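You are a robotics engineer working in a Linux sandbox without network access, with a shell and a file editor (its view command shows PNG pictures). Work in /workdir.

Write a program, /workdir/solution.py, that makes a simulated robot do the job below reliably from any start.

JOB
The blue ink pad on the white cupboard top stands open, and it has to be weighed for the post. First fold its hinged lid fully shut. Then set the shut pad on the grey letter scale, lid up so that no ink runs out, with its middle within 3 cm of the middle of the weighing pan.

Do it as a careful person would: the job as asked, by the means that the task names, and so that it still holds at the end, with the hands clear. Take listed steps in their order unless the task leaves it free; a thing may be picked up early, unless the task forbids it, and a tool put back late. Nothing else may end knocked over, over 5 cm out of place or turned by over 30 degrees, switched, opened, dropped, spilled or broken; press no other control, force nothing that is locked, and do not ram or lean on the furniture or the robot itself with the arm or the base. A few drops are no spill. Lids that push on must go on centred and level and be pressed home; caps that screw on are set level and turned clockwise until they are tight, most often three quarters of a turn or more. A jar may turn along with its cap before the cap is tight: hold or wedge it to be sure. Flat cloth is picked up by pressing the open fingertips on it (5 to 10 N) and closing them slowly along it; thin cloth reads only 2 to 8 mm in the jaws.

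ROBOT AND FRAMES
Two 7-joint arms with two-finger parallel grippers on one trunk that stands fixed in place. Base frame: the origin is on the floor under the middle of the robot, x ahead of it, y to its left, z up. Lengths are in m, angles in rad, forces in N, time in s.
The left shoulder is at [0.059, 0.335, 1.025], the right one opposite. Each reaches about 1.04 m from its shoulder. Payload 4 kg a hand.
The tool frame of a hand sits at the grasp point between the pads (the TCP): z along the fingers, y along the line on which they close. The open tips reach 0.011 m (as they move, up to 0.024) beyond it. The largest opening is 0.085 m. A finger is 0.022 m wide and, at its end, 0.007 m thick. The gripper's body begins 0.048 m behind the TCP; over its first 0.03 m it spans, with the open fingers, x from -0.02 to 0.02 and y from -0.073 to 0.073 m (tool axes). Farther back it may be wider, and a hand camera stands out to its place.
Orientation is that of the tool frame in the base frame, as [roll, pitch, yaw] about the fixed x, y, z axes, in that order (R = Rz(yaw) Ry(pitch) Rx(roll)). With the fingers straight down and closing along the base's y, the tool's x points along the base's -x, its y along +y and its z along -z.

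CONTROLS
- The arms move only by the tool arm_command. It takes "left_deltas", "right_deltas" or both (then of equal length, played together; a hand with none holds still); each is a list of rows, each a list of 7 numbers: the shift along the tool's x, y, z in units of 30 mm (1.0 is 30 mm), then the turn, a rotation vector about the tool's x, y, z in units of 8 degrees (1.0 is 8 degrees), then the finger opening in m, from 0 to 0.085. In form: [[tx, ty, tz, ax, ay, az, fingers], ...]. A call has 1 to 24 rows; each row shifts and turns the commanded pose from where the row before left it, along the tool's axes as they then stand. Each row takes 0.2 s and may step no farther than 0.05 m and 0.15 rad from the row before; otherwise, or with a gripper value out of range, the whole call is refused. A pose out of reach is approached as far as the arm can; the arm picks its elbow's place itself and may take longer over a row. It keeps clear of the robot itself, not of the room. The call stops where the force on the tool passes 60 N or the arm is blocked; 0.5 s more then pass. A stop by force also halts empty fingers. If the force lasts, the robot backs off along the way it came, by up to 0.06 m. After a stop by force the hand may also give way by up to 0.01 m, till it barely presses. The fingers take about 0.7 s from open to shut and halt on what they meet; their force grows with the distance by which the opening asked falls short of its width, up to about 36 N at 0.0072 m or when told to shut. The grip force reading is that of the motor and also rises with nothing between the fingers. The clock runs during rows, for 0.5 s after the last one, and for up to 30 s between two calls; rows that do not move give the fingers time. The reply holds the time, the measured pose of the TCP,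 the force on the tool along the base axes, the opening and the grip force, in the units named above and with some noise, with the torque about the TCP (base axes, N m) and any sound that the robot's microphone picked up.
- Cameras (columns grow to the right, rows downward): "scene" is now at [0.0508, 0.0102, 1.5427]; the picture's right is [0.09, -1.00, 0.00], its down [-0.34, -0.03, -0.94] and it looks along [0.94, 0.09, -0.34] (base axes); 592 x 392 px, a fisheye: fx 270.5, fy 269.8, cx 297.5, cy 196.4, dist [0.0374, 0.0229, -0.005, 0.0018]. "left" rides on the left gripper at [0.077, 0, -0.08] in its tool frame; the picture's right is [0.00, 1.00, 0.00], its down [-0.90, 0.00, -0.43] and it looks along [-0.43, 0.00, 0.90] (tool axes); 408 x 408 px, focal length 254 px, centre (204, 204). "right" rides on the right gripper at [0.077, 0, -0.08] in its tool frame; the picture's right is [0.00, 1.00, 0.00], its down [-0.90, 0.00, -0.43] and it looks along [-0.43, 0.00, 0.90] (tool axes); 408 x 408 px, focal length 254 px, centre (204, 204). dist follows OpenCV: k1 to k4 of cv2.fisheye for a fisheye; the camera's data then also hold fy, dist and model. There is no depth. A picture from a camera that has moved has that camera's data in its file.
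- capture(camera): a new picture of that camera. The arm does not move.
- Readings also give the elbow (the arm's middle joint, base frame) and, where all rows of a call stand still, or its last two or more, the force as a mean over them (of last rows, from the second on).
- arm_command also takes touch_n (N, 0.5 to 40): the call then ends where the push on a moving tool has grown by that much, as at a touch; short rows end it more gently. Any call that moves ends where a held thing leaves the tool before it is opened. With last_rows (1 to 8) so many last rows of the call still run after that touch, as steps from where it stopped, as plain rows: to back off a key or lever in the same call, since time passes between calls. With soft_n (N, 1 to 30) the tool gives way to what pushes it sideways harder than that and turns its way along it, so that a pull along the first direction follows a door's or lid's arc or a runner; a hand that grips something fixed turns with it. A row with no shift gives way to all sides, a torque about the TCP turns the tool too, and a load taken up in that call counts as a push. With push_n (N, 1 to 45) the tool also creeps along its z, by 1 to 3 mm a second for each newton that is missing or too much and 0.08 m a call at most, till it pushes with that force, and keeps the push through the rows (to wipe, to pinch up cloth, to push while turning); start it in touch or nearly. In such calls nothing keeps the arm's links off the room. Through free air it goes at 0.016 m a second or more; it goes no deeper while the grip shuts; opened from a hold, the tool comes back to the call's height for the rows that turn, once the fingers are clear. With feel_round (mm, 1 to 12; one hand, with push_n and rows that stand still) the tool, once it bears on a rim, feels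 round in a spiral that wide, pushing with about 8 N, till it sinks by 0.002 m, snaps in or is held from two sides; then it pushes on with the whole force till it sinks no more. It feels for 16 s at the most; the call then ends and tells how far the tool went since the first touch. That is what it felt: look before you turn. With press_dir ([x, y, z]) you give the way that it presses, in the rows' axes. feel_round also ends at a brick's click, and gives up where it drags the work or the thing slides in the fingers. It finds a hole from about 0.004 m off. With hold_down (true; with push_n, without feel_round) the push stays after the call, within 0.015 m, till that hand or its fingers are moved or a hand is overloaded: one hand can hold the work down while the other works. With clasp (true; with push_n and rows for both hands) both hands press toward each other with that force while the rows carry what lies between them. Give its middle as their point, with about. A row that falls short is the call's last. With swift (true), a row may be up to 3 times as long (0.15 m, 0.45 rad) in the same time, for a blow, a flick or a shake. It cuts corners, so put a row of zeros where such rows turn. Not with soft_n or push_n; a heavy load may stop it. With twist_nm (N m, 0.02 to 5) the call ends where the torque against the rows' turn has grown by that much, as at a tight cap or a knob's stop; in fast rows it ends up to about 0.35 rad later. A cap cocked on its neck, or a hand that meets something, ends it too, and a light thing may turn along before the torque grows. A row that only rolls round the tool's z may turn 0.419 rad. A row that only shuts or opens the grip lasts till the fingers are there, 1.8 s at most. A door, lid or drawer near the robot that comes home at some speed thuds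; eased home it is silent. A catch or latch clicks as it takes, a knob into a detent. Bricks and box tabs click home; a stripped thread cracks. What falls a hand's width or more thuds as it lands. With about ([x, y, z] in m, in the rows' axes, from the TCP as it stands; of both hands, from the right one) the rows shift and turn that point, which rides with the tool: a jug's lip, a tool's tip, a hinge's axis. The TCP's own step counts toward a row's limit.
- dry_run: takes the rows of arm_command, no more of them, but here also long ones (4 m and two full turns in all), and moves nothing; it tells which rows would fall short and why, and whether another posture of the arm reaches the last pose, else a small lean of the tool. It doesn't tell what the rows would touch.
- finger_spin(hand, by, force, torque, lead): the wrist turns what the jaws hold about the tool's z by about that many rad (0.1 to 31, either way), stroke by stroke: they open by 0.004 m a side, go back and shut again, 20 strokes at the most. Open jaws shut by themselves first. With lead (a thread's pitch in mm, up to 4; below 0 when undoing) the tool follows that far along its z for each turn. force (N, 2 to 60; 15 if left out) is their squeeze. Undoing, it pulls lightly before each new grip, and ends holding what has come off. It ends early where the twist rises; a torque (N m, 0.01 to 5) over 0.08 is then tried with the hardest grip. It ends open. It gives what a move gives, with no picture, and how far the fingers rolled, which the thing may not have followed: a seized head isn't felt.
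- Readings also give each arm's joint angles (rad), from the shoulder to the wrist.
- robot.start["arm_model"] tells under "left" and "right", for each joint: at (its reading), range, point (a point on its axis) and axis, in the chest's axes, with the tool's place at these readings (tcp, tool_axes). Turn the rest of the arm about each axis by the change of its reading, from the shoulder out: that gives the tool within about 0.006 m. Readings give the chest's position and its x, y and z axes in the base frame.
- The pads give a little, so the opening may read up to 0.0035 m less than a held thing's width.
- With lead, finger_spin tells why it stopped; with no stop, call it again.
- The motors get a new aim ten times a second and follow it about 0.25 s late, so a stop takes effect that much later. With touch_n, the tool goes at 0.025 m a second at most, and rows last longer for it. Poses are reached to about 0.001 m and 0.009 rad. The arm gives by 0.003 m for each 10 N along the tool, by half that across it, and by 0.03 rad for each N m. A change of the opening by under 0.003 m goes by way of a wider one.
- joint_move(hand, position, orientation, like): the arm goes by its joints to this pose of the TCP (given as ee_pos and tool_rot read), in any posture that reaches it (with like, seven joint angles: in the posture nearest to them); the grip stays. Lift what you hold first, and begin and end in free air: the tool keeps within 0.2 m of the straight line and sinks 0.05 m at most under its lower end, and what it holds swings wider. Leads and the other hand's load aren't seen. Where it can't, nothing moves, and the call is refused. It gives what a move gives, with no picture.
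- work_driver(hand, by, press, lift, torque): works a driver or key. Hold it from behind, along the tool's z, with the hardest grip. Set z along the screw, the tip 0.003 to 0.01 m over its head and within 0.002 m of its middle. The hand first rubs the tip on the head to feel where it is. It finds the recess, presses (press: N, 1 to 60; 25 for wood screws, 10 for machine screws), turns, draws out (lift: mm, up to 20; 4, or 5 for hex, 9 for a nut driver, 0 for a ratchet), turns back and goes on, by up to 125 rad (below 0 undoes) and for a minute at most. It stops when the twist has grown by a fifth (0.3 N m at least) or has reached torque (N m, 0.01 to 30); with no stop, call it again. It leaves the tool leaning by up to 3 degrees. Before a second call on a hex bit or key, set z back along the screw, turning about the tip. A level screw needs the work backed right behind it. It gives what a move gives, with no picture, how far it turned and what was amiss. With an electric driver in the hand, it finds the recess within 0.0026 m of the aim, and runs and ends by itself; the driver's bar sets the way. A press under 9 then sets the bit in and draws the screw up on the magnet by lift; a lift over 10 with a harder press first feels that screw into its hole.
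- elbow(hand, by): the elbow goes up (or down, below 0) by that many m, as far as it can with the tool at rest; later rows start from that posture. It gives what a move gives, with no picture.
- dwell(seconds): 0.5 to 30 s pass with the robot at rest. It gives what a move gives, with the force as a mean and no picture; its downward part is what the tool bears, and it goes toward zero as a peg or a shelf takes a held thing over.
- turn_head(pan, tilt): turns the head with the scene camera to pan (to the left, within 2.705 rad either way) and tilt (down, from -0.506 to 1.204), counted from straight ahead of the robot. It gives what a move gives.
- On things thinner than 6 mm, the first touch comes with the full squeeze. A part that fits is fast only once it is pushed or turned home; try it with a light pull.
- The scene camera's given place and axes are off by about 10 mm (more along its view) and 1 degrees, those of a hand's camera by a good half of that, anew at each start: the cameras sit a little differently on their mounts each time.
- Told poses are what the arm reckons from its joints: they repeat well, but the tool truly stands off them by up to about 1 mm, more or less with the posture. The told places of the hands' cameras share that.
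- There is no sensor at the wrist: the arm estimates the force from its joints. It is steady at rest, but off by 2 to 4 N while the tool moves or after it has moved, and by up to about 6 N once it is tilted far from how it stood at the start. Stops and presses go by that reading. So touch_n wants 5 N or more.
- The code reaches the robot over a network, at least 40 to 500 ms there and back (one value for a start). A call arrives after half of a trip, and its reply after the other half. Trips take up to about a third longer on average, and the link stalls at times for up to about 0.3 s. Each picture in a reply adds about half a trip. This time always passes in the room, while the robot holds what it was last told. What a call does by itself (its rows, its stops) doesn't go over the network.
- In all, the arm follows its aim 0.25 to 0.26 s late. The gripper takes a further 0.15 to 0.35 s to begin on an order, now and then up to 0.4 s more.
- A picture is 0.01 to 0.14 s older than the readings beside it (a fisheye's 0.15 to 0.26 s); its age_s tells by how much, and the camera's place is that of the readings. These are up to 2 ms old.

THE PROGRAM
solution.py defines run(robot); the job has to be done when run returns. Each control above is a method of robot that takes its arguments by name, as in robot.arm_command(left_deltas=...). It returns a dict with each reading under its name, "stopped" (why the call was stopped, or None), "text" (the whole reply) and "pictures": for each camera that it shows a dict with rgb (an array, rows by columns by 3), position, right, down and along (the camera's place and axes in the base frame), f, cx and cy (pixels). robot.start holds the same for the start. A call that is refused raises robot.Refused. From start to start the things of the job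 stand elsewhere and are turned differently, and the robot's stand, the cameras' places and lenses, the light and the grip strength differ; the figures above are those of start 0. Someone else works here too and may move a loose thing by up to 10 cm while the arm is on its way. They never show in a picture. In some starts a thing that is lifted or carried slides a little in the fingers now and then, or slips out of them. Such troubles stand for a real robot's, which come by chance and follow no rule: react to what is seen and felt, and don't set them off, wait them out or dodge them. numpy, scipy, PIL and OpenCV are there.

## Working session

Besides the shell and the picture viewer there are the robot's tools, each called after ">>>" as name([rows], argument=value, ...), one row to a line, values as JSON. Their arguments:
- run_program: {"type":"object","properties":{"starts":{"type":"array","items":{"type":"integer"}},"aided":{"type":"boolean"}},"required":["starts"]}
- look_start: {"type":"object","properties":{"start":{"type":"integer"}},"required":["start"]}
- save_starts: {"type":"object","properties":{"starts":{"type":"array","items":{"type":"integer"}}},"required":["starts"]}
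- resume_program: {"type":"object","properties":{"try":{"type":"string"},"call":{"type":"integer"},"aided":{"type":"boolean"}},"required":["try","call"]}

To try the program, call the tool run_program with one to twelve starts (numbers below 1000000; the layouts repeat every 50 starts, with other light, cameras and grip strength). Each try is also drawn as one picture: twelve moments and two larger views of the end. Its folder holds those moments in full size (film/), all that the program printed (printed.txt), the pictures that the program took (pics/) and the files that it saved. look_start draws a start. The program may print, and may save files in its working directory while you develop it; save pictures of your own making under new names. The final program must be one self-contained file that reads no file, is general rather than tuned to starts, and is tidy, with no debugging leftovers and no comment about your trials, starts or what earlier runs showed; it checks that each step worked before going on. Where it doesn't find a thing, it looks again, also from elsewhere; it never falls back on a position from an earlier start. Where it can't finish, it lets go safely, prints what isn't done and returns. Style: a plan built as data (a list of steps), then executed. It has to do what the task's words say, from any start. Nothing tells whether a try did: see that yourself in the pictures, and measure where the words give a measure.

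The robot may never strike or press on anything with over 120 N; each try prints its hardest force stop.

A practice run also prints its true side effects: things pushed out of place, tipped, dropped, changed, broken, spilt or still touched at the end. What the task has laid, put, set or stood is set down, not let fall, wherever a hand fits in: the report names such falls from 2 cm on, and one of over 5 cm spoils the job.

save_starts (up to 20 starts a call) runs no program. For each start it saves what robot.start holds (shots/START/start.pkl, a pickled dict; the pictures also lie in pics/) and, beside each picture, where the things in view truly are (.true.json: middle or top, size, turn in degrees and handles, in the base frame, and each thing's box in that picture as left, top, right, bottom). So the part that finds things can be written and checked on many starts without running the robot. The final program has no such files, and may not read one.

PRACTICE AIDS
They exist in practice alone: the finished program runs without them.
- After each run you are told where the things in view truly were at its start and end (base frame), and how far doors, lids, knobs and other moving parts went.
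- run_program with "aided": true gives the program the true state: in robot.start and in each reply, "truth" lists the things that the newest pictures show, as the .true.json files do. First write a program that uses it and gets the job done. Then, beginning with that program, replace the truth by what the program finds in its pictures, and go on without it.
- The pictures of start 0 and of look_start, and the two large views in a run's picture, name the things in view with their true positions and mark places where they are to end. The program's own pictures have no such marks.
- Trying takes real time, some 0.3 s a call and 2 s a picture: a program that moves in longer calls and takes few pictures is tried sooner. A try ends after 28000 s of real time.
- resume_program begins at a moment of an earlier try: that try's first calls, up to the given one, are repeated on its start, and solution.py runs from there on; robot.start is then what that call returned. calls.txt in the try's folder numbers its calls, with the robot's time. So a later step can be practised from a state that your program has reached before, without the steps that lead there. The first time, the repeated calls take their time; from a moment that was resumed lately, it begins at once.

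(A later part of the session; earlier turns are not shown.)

>>> run_program(starts=[40,41,42,43,44,45,46,47,48,49])

```text
start 40: the program ran to its end; ended at 106 s after 63 calls; force stops 0; side effects: none; picture: runs/027_start40/film.png
truly, at the start (base frame, m): ink pad lid middle [0.759, -0.214, 0.848], turned to 95.1 degrees (shut 0.0, open 170.0); ink pad middle [0.714, -0.214, 0.807], turned -90.0 degrees; letter scale pan top [0.756, 0.107, 0.818], turned -90.0 degrees; letter scale tare button middle [0.652, 0.052, 0.819], slid to -0.0 (shut 0.0, open 0.002); letter scale middle [0.738, 0.107, 0.809], turned -90.0 degrees; pickup card middle [0.69, -0.36, 0.8], turned 0.0 degrees; new tape roll middle [0.708, -0.51, 0.824], turned 0.0 degrees
truly, at the end (base frame, m): ink pad lid middle [0.759, 0.11, 0.833], turned to -0.0 degrees (shut 0.0, open 170.0); ink pad middle [0.759, 0.111, 0.825], turned -30.0 degrees; letter scale pan top [0.756, 0.107, 0.818], turned -90.0 degrees; pickup card middle [0.69, -0.36, 0.8], turned 0.0 degrees; new tape roll middle [0.708, -0.51, 0.824], turned 0.0 degrees; teaspoon middle [0.698, -0.615, 0.807], turned 3.0 degrees; letter scale middle [0.738, 0.107, 0.809], turned -90.0 degrees; letter scale tare button middle [0.652, 0.052, 0.819], slid to -0.0 (shut 0.0, open 0.002); red-edged seal sticker middle [0.879, -0.472, 0.828], turned -82.0 degrees
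truly, parts that move: ink pad lid turns from 0 (shut) to 170 (open) degrees: 95.1 at the start, -0 to 95.1 on the way, -0 at the end; letter scale tare button slides from 0 (shut) to 2 (open) mm: -0 at the start, -0 to -0 on the way, -0 at the end; top supply cupboard drawer slides from 0 (shut) to 308 (open) mm: 0 at the start, 0 to 0 on the way, 0 at the end; left supply cupboard door turns from 0 (shut) to 108 (open) degrees: 0 at the start, 0 to 0 on the way, 0 at the end
Done: the pad is shut and lies 2 mm from the middle of the pan.

start 41: the program ran to its end; ended at 113 s after 65 calls; force stops 0; side effects: none; picture: runs/027_start41/film.png
truly, at the start (base frame, m): ink pad lid middle [0.709, -0.034, 0.848], turned to 95.1 degrees (shut 0.0, open 170.0); ink pad middle [0.664, -0.034, 0.807], turned -90.0 degrees; letter scale pan top [0.814, 0.14, 0.818], turned -90.0 degrees; letter scale tare button middle [0.71, 0.085, 0.819], slid to -0.0 (shut 0.0, open 0.002); pickup card middle [0.69, -0.36, 0.8], turned 0.0 degrees; letter scale middle [0.796, 0.14, 0.809], turned -90.0 degrees; new tape roll middle [0.708, -0.51, 0.824], turned 0.0 degrees
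truly, at the end (base frame, m): ink pad lid middle [0.817, 0.142, 0.833], turned to -0.0 degrees (shut 0.0, open 170.0); ink pad middle [0.817, 0.143, 0.825], turned -26.0 degrees; letter scale pan top [0.814, 0.14, 0.818], turned -90.0 degrees; pickup card middle [0.69, -0.36, 0.8], turned 0.0 degrees; new tape roll middle [0.708, -0.51, 0.824], turned 0.0 degrees; teaspoon middle [0.698, -0.615, 0.807], turned 3.0 degrees; letter scale tare button middle [0.71, 0.085, 0.819], slid to -0.0 (shut 0.0, open 0.002); red-edged seal sticker middle [0.879, -0.472, 0.828], turned -82.0 degrees; letter scale middle [0.796, 0.14, 0.809], turned -90.0 degrees
truly, parts that move: ink pad lid turns from 0 (shut) to 170 (open) degrees: 95.1 at the start, -0 to 95.1 on the way, -0 at the end; letter scale tare button slides from 0 (shut) to 2 (open) mm: -0 at the start, -0 to -0 on the way, -0 at the end; left supply cupboard door turns from 0 (shut) to 108 (open) degrees: 0 at the start, 0 to 0 on the way, 0 at the end
Done: the pad is shut and lies 2 mm from the middle of the pan.

start 42: the program ran to its end; ended at 126 s after 73 calls; force stops 0; side effects: none; picture: runs/027_start42/film.png
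truly, at the start (base frame, m): ink pad lid middle [0.816, -0.036, 0.848], turned to 95.1 degrees (shut 0.0, open 170.0); ink pad middle [0.771, -0.036, 0.807], turned -90.0 degrees; letter scale pan top [0.756, 0.204, 0.818], turned -90.0 degrees; letter scale tare button middle [0.652, 0.149, 0.819], slid to -0.0 (shut 0.0, open 0.002); letter scale middle [0.738, 0.204, 0.809], turned -90.0 degrees
truly, at the end (base frame, m): ink pad lid middle [0.758, 0.207, 0.833], turned to -0.0 degrees (shut 0.0, open 170.0); ink pad middle [0.759, 0.208, 0.825], turned -22.0 degrees; letter scale pan top [0.756, 0.204, 0.818], turned -90.0 degrees; pickup card middle [0.69, -0.36, 0.8], turned 0.0 degrees; new tape roll middle [0.708, -0.51, 0.824], turned 0.0 degrees; letter scale tare button middle [0.652, 0.149, 0.819], slid to -0.0 (shut 0.0, open 0.002); letter scale middle [0.738, 0.204, 0.809], turned -90.0 degrees; teaspoon middle [0.698, -0.615, 0.807], turned 3.0 degrees; red-edged seal sticker middle [0.879, -0.472, 0.828], turned -82.0 degrees
truly, parts that move: ink pad lid turns from 0 (shut) to 170 (open) degrees: 95.1 at the start, -0 to 95.1 on the way, -0 at the end; letter scale tare button slides from 0 (shut) to 2 (open) mm: -0 at the start, -0 to -0 on the way, -0 at the end; top supply cupboard drawer slides from 0 (shut) to 308 (open) mm: 0 at the start, 0 to 0 on the way, 0 at the end; left supply cupboard door turns from 0 (shut) to 108 (open) degrees: 0 at the start, 0 to 0 on the way, 0 at the end
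Done: the pad is shut and lies 1 mm from the middle of the pan.

start 43: the program ran to its end; ended at 106 s after 69 calls; force stops 0; side effects: none; picture: runs/027_start43/film.png
truly, at the start (base frame, m): ink pad lid middle [0.708, -0.121, 0.848], turned to 95.1 degrees (shut 0.0, open 170.0); ink pad middle [0.663, -0.121, 0.807], turned -90.0 degrees; letter scale pan top [0.806, 0.18, 0.818], turned -90.0 degrees; pickup card middle [0.74, -0.36, 0.8], turned 0.0 degrees; letter scale tare button middle [0.702, 0.125, 0.819], slid to -0.0 (shut 0.0, open 0.002); new tape roll middle [0.758, -0.51, 0.824], turned 0.0 degrees
truly, at the end (base frame, m): ink pad lid middle [0.807, 0.181, 0.833], turned to -0.0 degrees (shut 0.0, open 170.0); ink pad middle [0.808, 0.182, 0.825], turned -23.0 degrees; letter scale pan top [0.806, 0.18, 0.818], turned -90.0 degrees; pickup card middle [0.74, -0.36, 0.8], turned 0.0 degrees; new tape roll middle [0.758, -0.51, 0.824], turned 0.0 degrees; letter scale tare button middle [0.702, 0.125, 0.819], slid to -0.0 (shut 0.0, open 0.002); letter scale middle [0.788, 0.18, 0.809], turned -90.0 degrees
truly, parts that move: ink pad lid turns from 0 (shut) to 170 (open) degrees: 95.1 at the start, -0 to 95.1 on the way, -0 at the end; letter scale tare button slides from 0 (shut) to 2 (open) mm: -0 at the start, -0 to -0 on the way, -0 at the end; top supply cupboard drawer slides from 0 (shut) to 308 (open) mm: 0 at the start, 0 to 0 on the way, 0 at the end; left supply cupboard door turns from 0 (shut) to 108 (open) degrees: 0 at the start, 0 to 0 on the way, 0 at the end
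Done: the pad is shut and lies 0 mm from the middle of the pan.

start 44: the program ran to its end; ended at 121 s after 75 calls; force stops 0; side effects: none; picture: runs/027_start44/film.png
truly, at the start (base frame, m): ink pad lid middle [0.776, -0.251, 0.848], turned to 95.1 degrees (shut 0.0, open 170.0); ink pad middle [0.731, -0.251, 0.807], turned -90.0 degrees; letter scale pan top [0.905, 0.14, 0.818], turned -90.0 degrees
truly, at the end (base frame, m): ink pad lid middle [0.909, 0.142, 0.833], turned to -0.0 degrees (shut 0.0, open 170.0); ink pad middle [0.909, 0.143, 0.825], turned -24.0 degrees; letter scale pan top [0.905, 0.14, 0.818], turned -90.0 degrees; pickup card middle [0.79, -0.36, 0.8], turned 0.0 degrees; new tape roll middle [0.808, -0.51, 0.824], turned 0.0 degrees
truly, parts that move: ink pad lid turns from 0 (shut) to 170 (open) degrees: 95.1 at the start, -0 to 95.1 on the way, -0 at the end; letter scale tare button slides from 0 (shut) to 2 (open) mm: -0 at the start, -0 to -0 on the way, -0 at the end; top supply cupboard drawer slides from 0 (shut) to 308 (open) mm: 0 at the start, 0 to 0 on the way, 0 at the end
Done: the pad is shut and lies 3 mm from the middle of the pan.

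start 45: the program ran to its end; ended at 123 s after 76 calls; force stops 0; side effects: none; picture: runs/027_start45/film.png
truly, at the start (base frame, m): ink pad lid middle [0.787, -0.119, 0.848], turned to 95.1 degrees (shut 0.0, open 170.0); ink pad middle [0.742, -0.119, 0.807], turned -90.0 degrees; letter scale pan top [0.806, 0.127, 0.818], turned -90.0 degrees; pickup card middle [0.74, -0.31, 0.8], turned 0.0 degrees; letter scale tare button middle [0.702, 0.072, 0.819], slid to -0.0 (shut 0.0, open 0.002); new tape roll middle [0.758, -0.46, 0.824], turned 0.0 degrees
truly, at the end (base frame, m): ink pad lid middle [0.807, 0.129, 0.833], turned to -0.0 degrees (shut 0.0, open 170.0); ink pad middle [0.807, 0.13, 0.825], turned -27.0 degrees; letter scale pan top [0.806, 0.127, 0.818], turned -90.0 degrees; pickup card middle [0.74, -0.31, 0.8], turned 0.0 degrees; new tape roll middle [0.758, -0.46, 0.824], turned 0.0 degrees; teaspoon middle [0.748, -0.565, 0.807], turned 3.0 degrees; letter scale tare button middle [0.702, 0.072, 0.819], slid to -0.0 (shut 0.0, open 0.002); letter scale middle [0.788, 0.127, 0.809], turned -90.0 degrees
truly, parts that move: ink pad lid turns from 0 (shut) to 170 (open) degrees: 95.1 at the start, -0 to 95.1 on the way, -0 at the end; letter scale tare button slides from 0 (shut) to 2 (open) mm: -0 at the start, -0 to -0 on the way, -0 at the end; top supply cupboard drawer slides from 0 (shut) to 308 (open) mm: 0 at the start, 0 to 0 on the way, 0 at the end; left supply cupboard door turns from 0 (shut) to 108 (open) degrees: 0 at the start, 0 to 0 on the way, 0 at the end
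Done: the pad is shut and lies 1 mm from the middle of the pan.

start 46: the program ran to its end; ended at 118 s after 73 calls; force stops 0; side effects: none; picture: runs/027_start46/film.png
truly, at the start (base frame, m): ink pad lid middle [0.841, -0.226, 0.848], turned to 95.1 degrees (shut 0.0, open 170.0); ink pad middle [0.796, -0.226, 0.807], turned -90.0 degrees; letter scale pan top [0.806, 0.056, 0.818], turned -90.0 degrees; pickup card middle [0.74, -0.36, 0.8], turned 0.0 degrees; letter scale tare button middle [0.702, 0.001, 0.819], slid to -0.0 (shut 0.0, open 0.002); new tape roll middle [0.758, -0.51, 0.824], turned 0.0 degrees
truly, at the end (base frame, m): ink pad lid middle [0.809, 0.056, 0.833], turned to -0.0 degrees (shut 0.0, open 170.0); ink pad middle [0.81, 0.057, 0.825], turned -32.0 degrees; letter scale pan top [0.806, 0.056, 0.818], turned -90.0 degrees; pickup card middle [0.74, -0.36, 0.8], turned 0.0 degrees; new tape roll middle [0.758, -0.51, 0.824], turned 0.0 degrees
truly, parts that move: ink pad lid turns from 0 (shut) to 170 (open) degrees: 95.1 at the start, -0 to 95.1 on the way, -0 at the end; letter scale tare button slides from 0 (shut) to 2 (open) mm: -0 at the start, -0 to -0 on the way, -0 at the end; top supply cupboard drawer slides from 0 (shut) to 308 (open) mm: 0 at the start, 0 to 0 on the way, 0 at the end; left supply cupboard door turns from 0 (shut) to 108 (open) degrees: 0 at the start, 0 to 0 on the way, 0 at the end
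Done: the pad is shut and lies 1 mm from the middle of the pan.

start 47: the program ran to its end; ended at 129 s after 74 calls; force stops 0; side effects: none; picture: runs/027_start47/film.png
truly, at the start (base frame, m): ink pad lid middle [0.856, -0.221, 0.848], turned to 95.1 degrees (shut 0.0, open 170.0); ink pad middle [0.811, -0.221, 0.807], turned -90.0 degrees; letter scale pan top [0.806, 0.052, 0.818], turned -90.0 degrees; letter scale tare button middle [0.702, -0.003, 0.819], slid to -0.0 (shut 0.0, open 0.002); pickup card middle [0.74, -0.36, 0.8], turned 0.0 degrees; letter scale middle [0.788, 0.052, 0.809], turned -90.0 degrees
truly, at the end (base frame, m): ink pad lid middle [0.808, 0.054, 0.833], turned to -0.0 degrees (shut 0.0, open 170.0); ink pad middle [0.809, 0.054, 0.825], turned -33.0 degrees; letter scale pan top [0.806, 0.052, 0.818], turned -90.0 degrees; pickup card middle [0.74, -0.36, 0.8], turned 0.0 degrees; new tape roll middle [0.758, -0.51, 0.824], turned 0.0 degrees
truly, parts that move: ink pad lid turns from 0 (shut) to 170 (open) degrees: 95.1 at the start, -0 to 95.1 on the way, -0 at the end; letter scale tare button slides from 0 (shut) to 2 (open) mm: -0 at the start, -0 to -0 on the way, -0 at the end; top supply cupboard drawer slides from 0 (shut) to 308 (open) mm: 0 at the start, 0 to 0 on the way, 0 at the end; left supply cupboard door turns from 0 (shut) to 108 (open) degrees: 0 at the start, 0 to 0 on the way, 0 at the end
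Done: the pad is shut and lies 1 mm from the middle of the pan.

start 48: the program ran to its end; ended at 180 s after 99 calls; force stops 0; side effects: none; picture: runs/027_start48/film.png
truly, at the start (base frame, m): ink pad lid middle [0.943, -0.159, 0.848], turned to 95.1 degrees (shut 0.0, open 170.0); ink pad middle [0.898, -0.159, 0.807], turned -90.0 degrees; letter scale pan top [0.806, 0.155, 0.818], turned -90.0 degrees; letter scale tare button middle [0.702, 0.1, 0.819], slid to -0.0 (shut 0.0, open 0.002); letter scale middle [0.788, 0.155, 0.809], turned -90.0 degrees; pickup card middle [0.74, -0.31, 0.8], turned 0.0 degrees; new tape roll middle [0.758, -0.46, 0.824], turned 0.0 degrees
truly, at the end (base frame, m): ink pad lid middle [0.809, 0.156, 0.833], turned to -0.0 degrees (shut 0.0, open 170.0); ink pad middle [0.809, 0.157, 0.825], turned -25.0 degrees; letter scale pan top [0.806, 0.155, 0.818], turned -90.0 degrees; pickup card middle [0.74, -0.31, 0.8], turned 0.0 degrees; new tape roll middle [0.758, -0.46, 0.824], turned 0.0 degrees; letter scale tare button middle [0.702, 0.1, 0.819], slid to -0.0 (shut 0.0, open 0.002); teaspoon middle [0.748, -0.565, 0.807], turned 3.0 degrees; letter scale middle [0.788, 0.155, 0.809], turned -90.0 degrees
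truly, parts that move: ink pad lid turns from 0 (shut) to 170 (open) degrees: 95.1 at the start, -0 to 95.1 on the way, -0 at the end; letter scale tare button slides from 0 (shut) to 2 (open) mm: -0 at the start, -0 to -0 on the way, -0 at the end; top supply cupboard drawer slides from 0 (shut) to 308 (open) mm: 0 at the start, 0 to 0 on the way, 0 at the end; left supply cupboard door turns from 0 (shut) to 108 (open) degrees: 0 at the start, 0 to 0 on the way, 0 at the end
Could not pick the pad up: the pad is not where it was expected.
Done: the pad is shut and lies 1 mm from the middle of the pan.

start 49: the program ran to its end; ended at 125 s after 77 calls; force stops 0; side effects: none; picture: runs/027_start49/film.png
truly, at the start (base frame, m): ink pad lid middle [0.915, -0.226, 0.848], turned to 95.1 degrees (shut 0.0, open 170.0); ink pad middle [0.87, -0.226, 0.807], turned -90.0 degrees; letter scale pan top [0.856, 0.01, 0.818], turned -90.0 degrees; letter scale tare button middle [0.752, -0.045, 0.819], slid to -0.0 (shut 0.0, open 0.002); letter scale middle [0.838, 0.01, 0.809], turned -90.0 degrees; pickup card middle [0.79, -0.41, 0.8], turned 0.0 degrees
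truly, at the end (base frame, m): ink pad lid middle [0.858, 0.014, 0.833], turned to -0.0 degrees (shut 0.0, open 170.0); ink pad middle [0.859, 0.014, 0.825], turned -33.0 degrees; letter scale pan top [0.856, 0.01, 0.818], turned -90.0 degrees; pickup card middle [0.79, -0.41, 0.8], turned 0.0 degrees; new tape roll middle [0.808, -0.56, 0.824], turned 0.0 degrees
truly, parts that move: ink pad lid turns from 0 (shut) to 170 (open) degrees: 95.1 at the start, -0 to 95.1 on the way, -0 at the end; letter scale tare button slides from 0 (shut) to 2 (open) mm: -0 at the start, -0 to -0 on the way, -0 at the end; top supply cupboard drawer slides from 0 (shut) to 308 (open) mm: 0 at the start, 0 to 0 on the way, 0 at the end; left supply cupboard door turns from 0 (shut) to 108 (open) degrees: 0 at the start, 0 to 0 on the way, 0 at the end
Done: the pad is shut and lies 2 mm from the middle of the pan.
```

View /workdir/runs/027_start48/film.png

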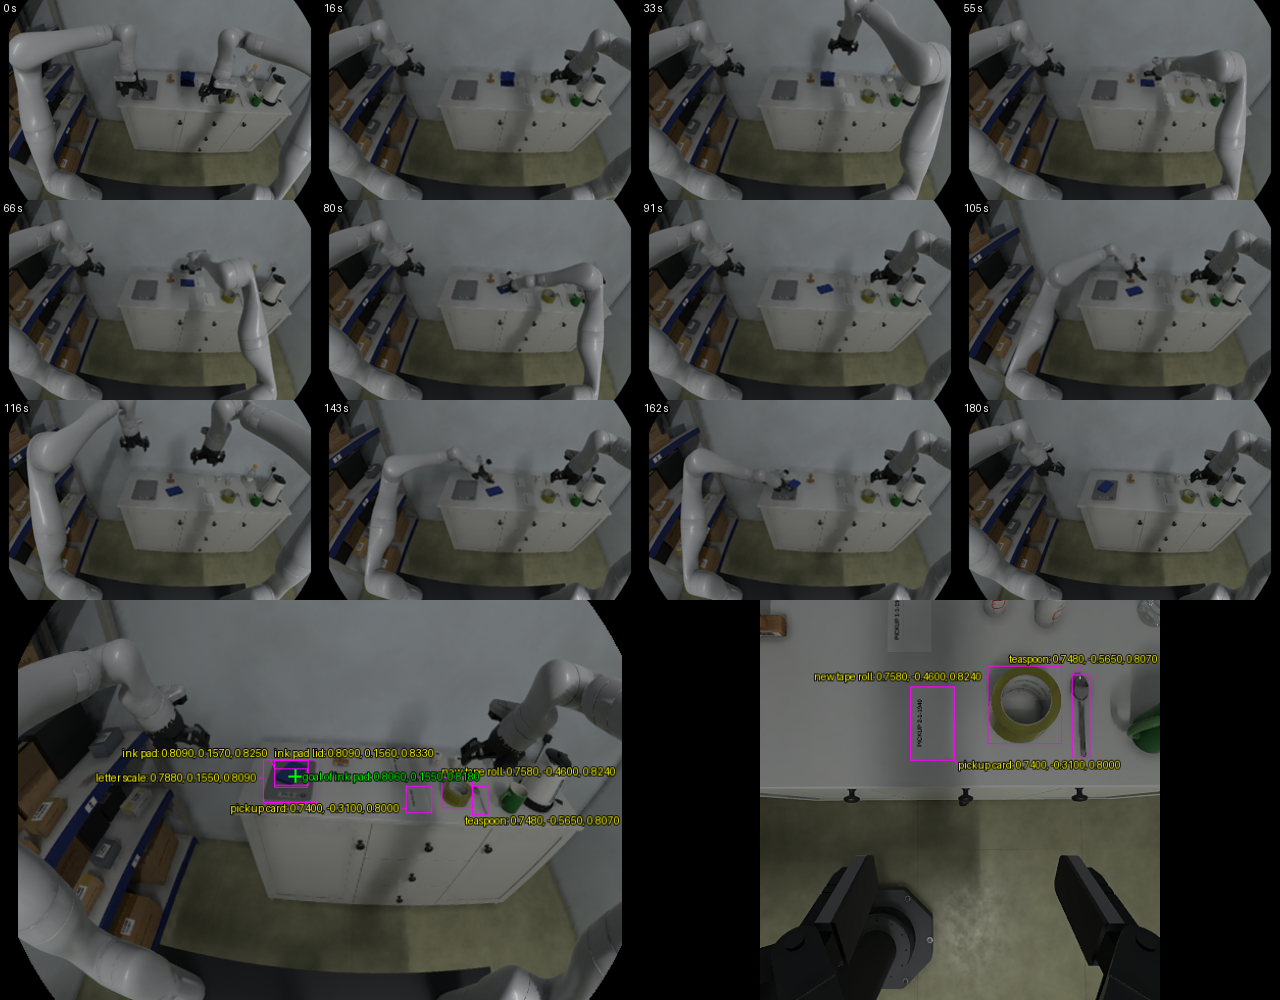

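```bash
cd /workdir; ls runs/027_start48 runs/027_start48/pics | tr '\n' ' ' | cut -c1-1500; echo; sed -n 44,72p runs/027_start48/calls.txt | cut -c1-170
```

```text
runs/027_start48: calls.txt film film.png pics printed.txt solution.py  runs/027_start48/pics: 000_left.json 000_left.png 000_right.json 000_right.png 000_scene.json 000_scene.png 006_left.json 006_left.png 009_right.json 009_right.png 011_left.json 011_left.png 013_right.json 013_right.png 017_right.json 017_right.png 019_right.json 019_right.png 030_right.json 030_right.png 033_right.json 033_right.png 040_right.json 040_right.png 044_right.json 044_right.png 052_right.json 052_right.png 058_left.json 058_left.png 062_left.json 062_left.png 065_left.json 065_left.png 071_left.json 071_left.png 073_right.json 073_right.png 075_left.json 075_left.png 078_right.json 078_right.png 082_right.json 082_right.png 087_left.json 087_left.png 092_left.json 092_left.png 094_left.json 094_left.png 097_left.json 097_left.png 100_left.json 100_left.png 102_left.json 102_left.png 104_left.json 104_left.png 106_left.json 106_left.png 109_left.json 109_left.png 111_left.json 111_left.png 112_left.json 112_left.png 119_left.json 119_left.png 

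44 93.9 s arm_command
45 94.2 s capture
46 97.6 s arm_command
47 98.6 s arm_command
48 98.9 s capture
49 101.3 s arm_command
50 102.3 s arm_command
51 102.7 s capture
52 104.5 s arm_command
53 108.9 s arm_command
54 110.6 s arm_command
55 111.0 s capture
56 114.1 s arm_command
57 114.4 s capture
58 116.2 s arm_command
59 116.5 s capture
60 118.3 s arm_command
61 118.6 s capture
62 125.5 s arm_command
63 128.1 s arm_command
64 128.4 s capture
65 135.0 s arm_command
66 136.1 s arm_command
67 138.8 s arm_command
68 139.2 s capture
69 141.9 s arm_command
70 142.9 s arm_command
71 143.9 s arm_command
72 144.3 s capture
```

```bash
cd /workdir; python3 - <<'E'
import glob,cv2,numpy as np
def load(p,t):
    im=cv2.imread(p); im=(255*np.clip(im/np.percentile(im,97),0,1)**.8).astype(np.uint8); im=cv2.resize(im,(340,340)); cv2.putText(im,t,(6,22),0,.7,(0,0,255),2); return im
ims=[load(sorted(glob.glob('runs/027_start%d/pics/*_left.png'%n))[-1],'%d end'%n) for n in range(40,50)]
ims+=[load('runs/027_start48/pics/%s.png'%k,'48: '+k) for k in('062_left','065_left')]
cv2.imwrite('pics/final_ends.png',np.vstack([np.hstack(ims[i:i+4]) for i in(0,4,8)]))
E
cmp solution.py runs/027_start48/solution.py && echo "solution.py is the file that was tried"
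```

```text
solution.py is the file that was tried
```

View /workdir/pics/final_ends.png

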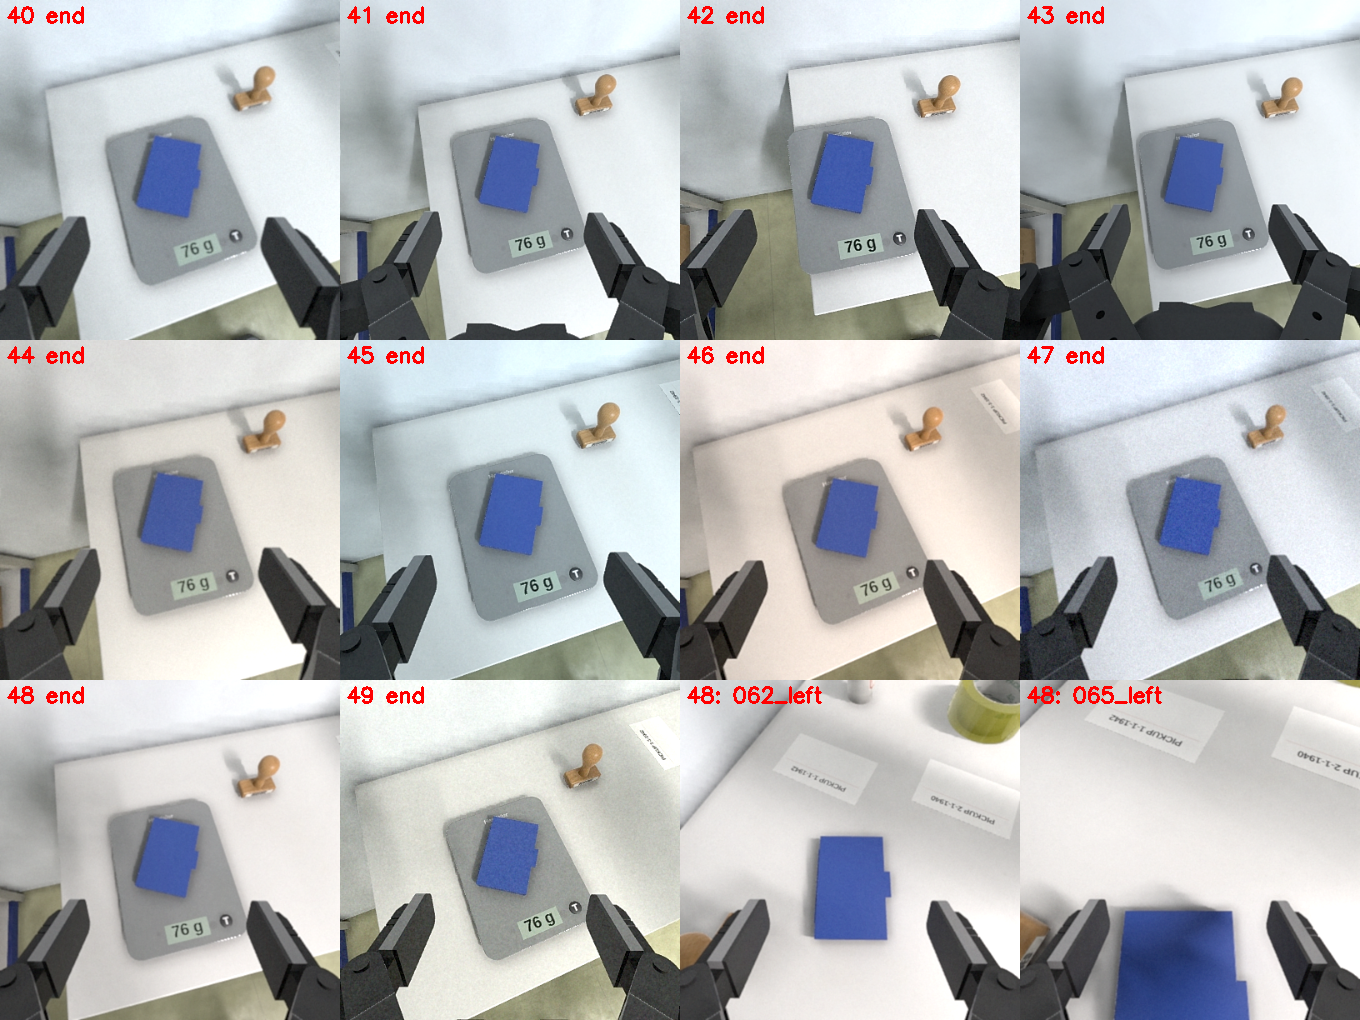

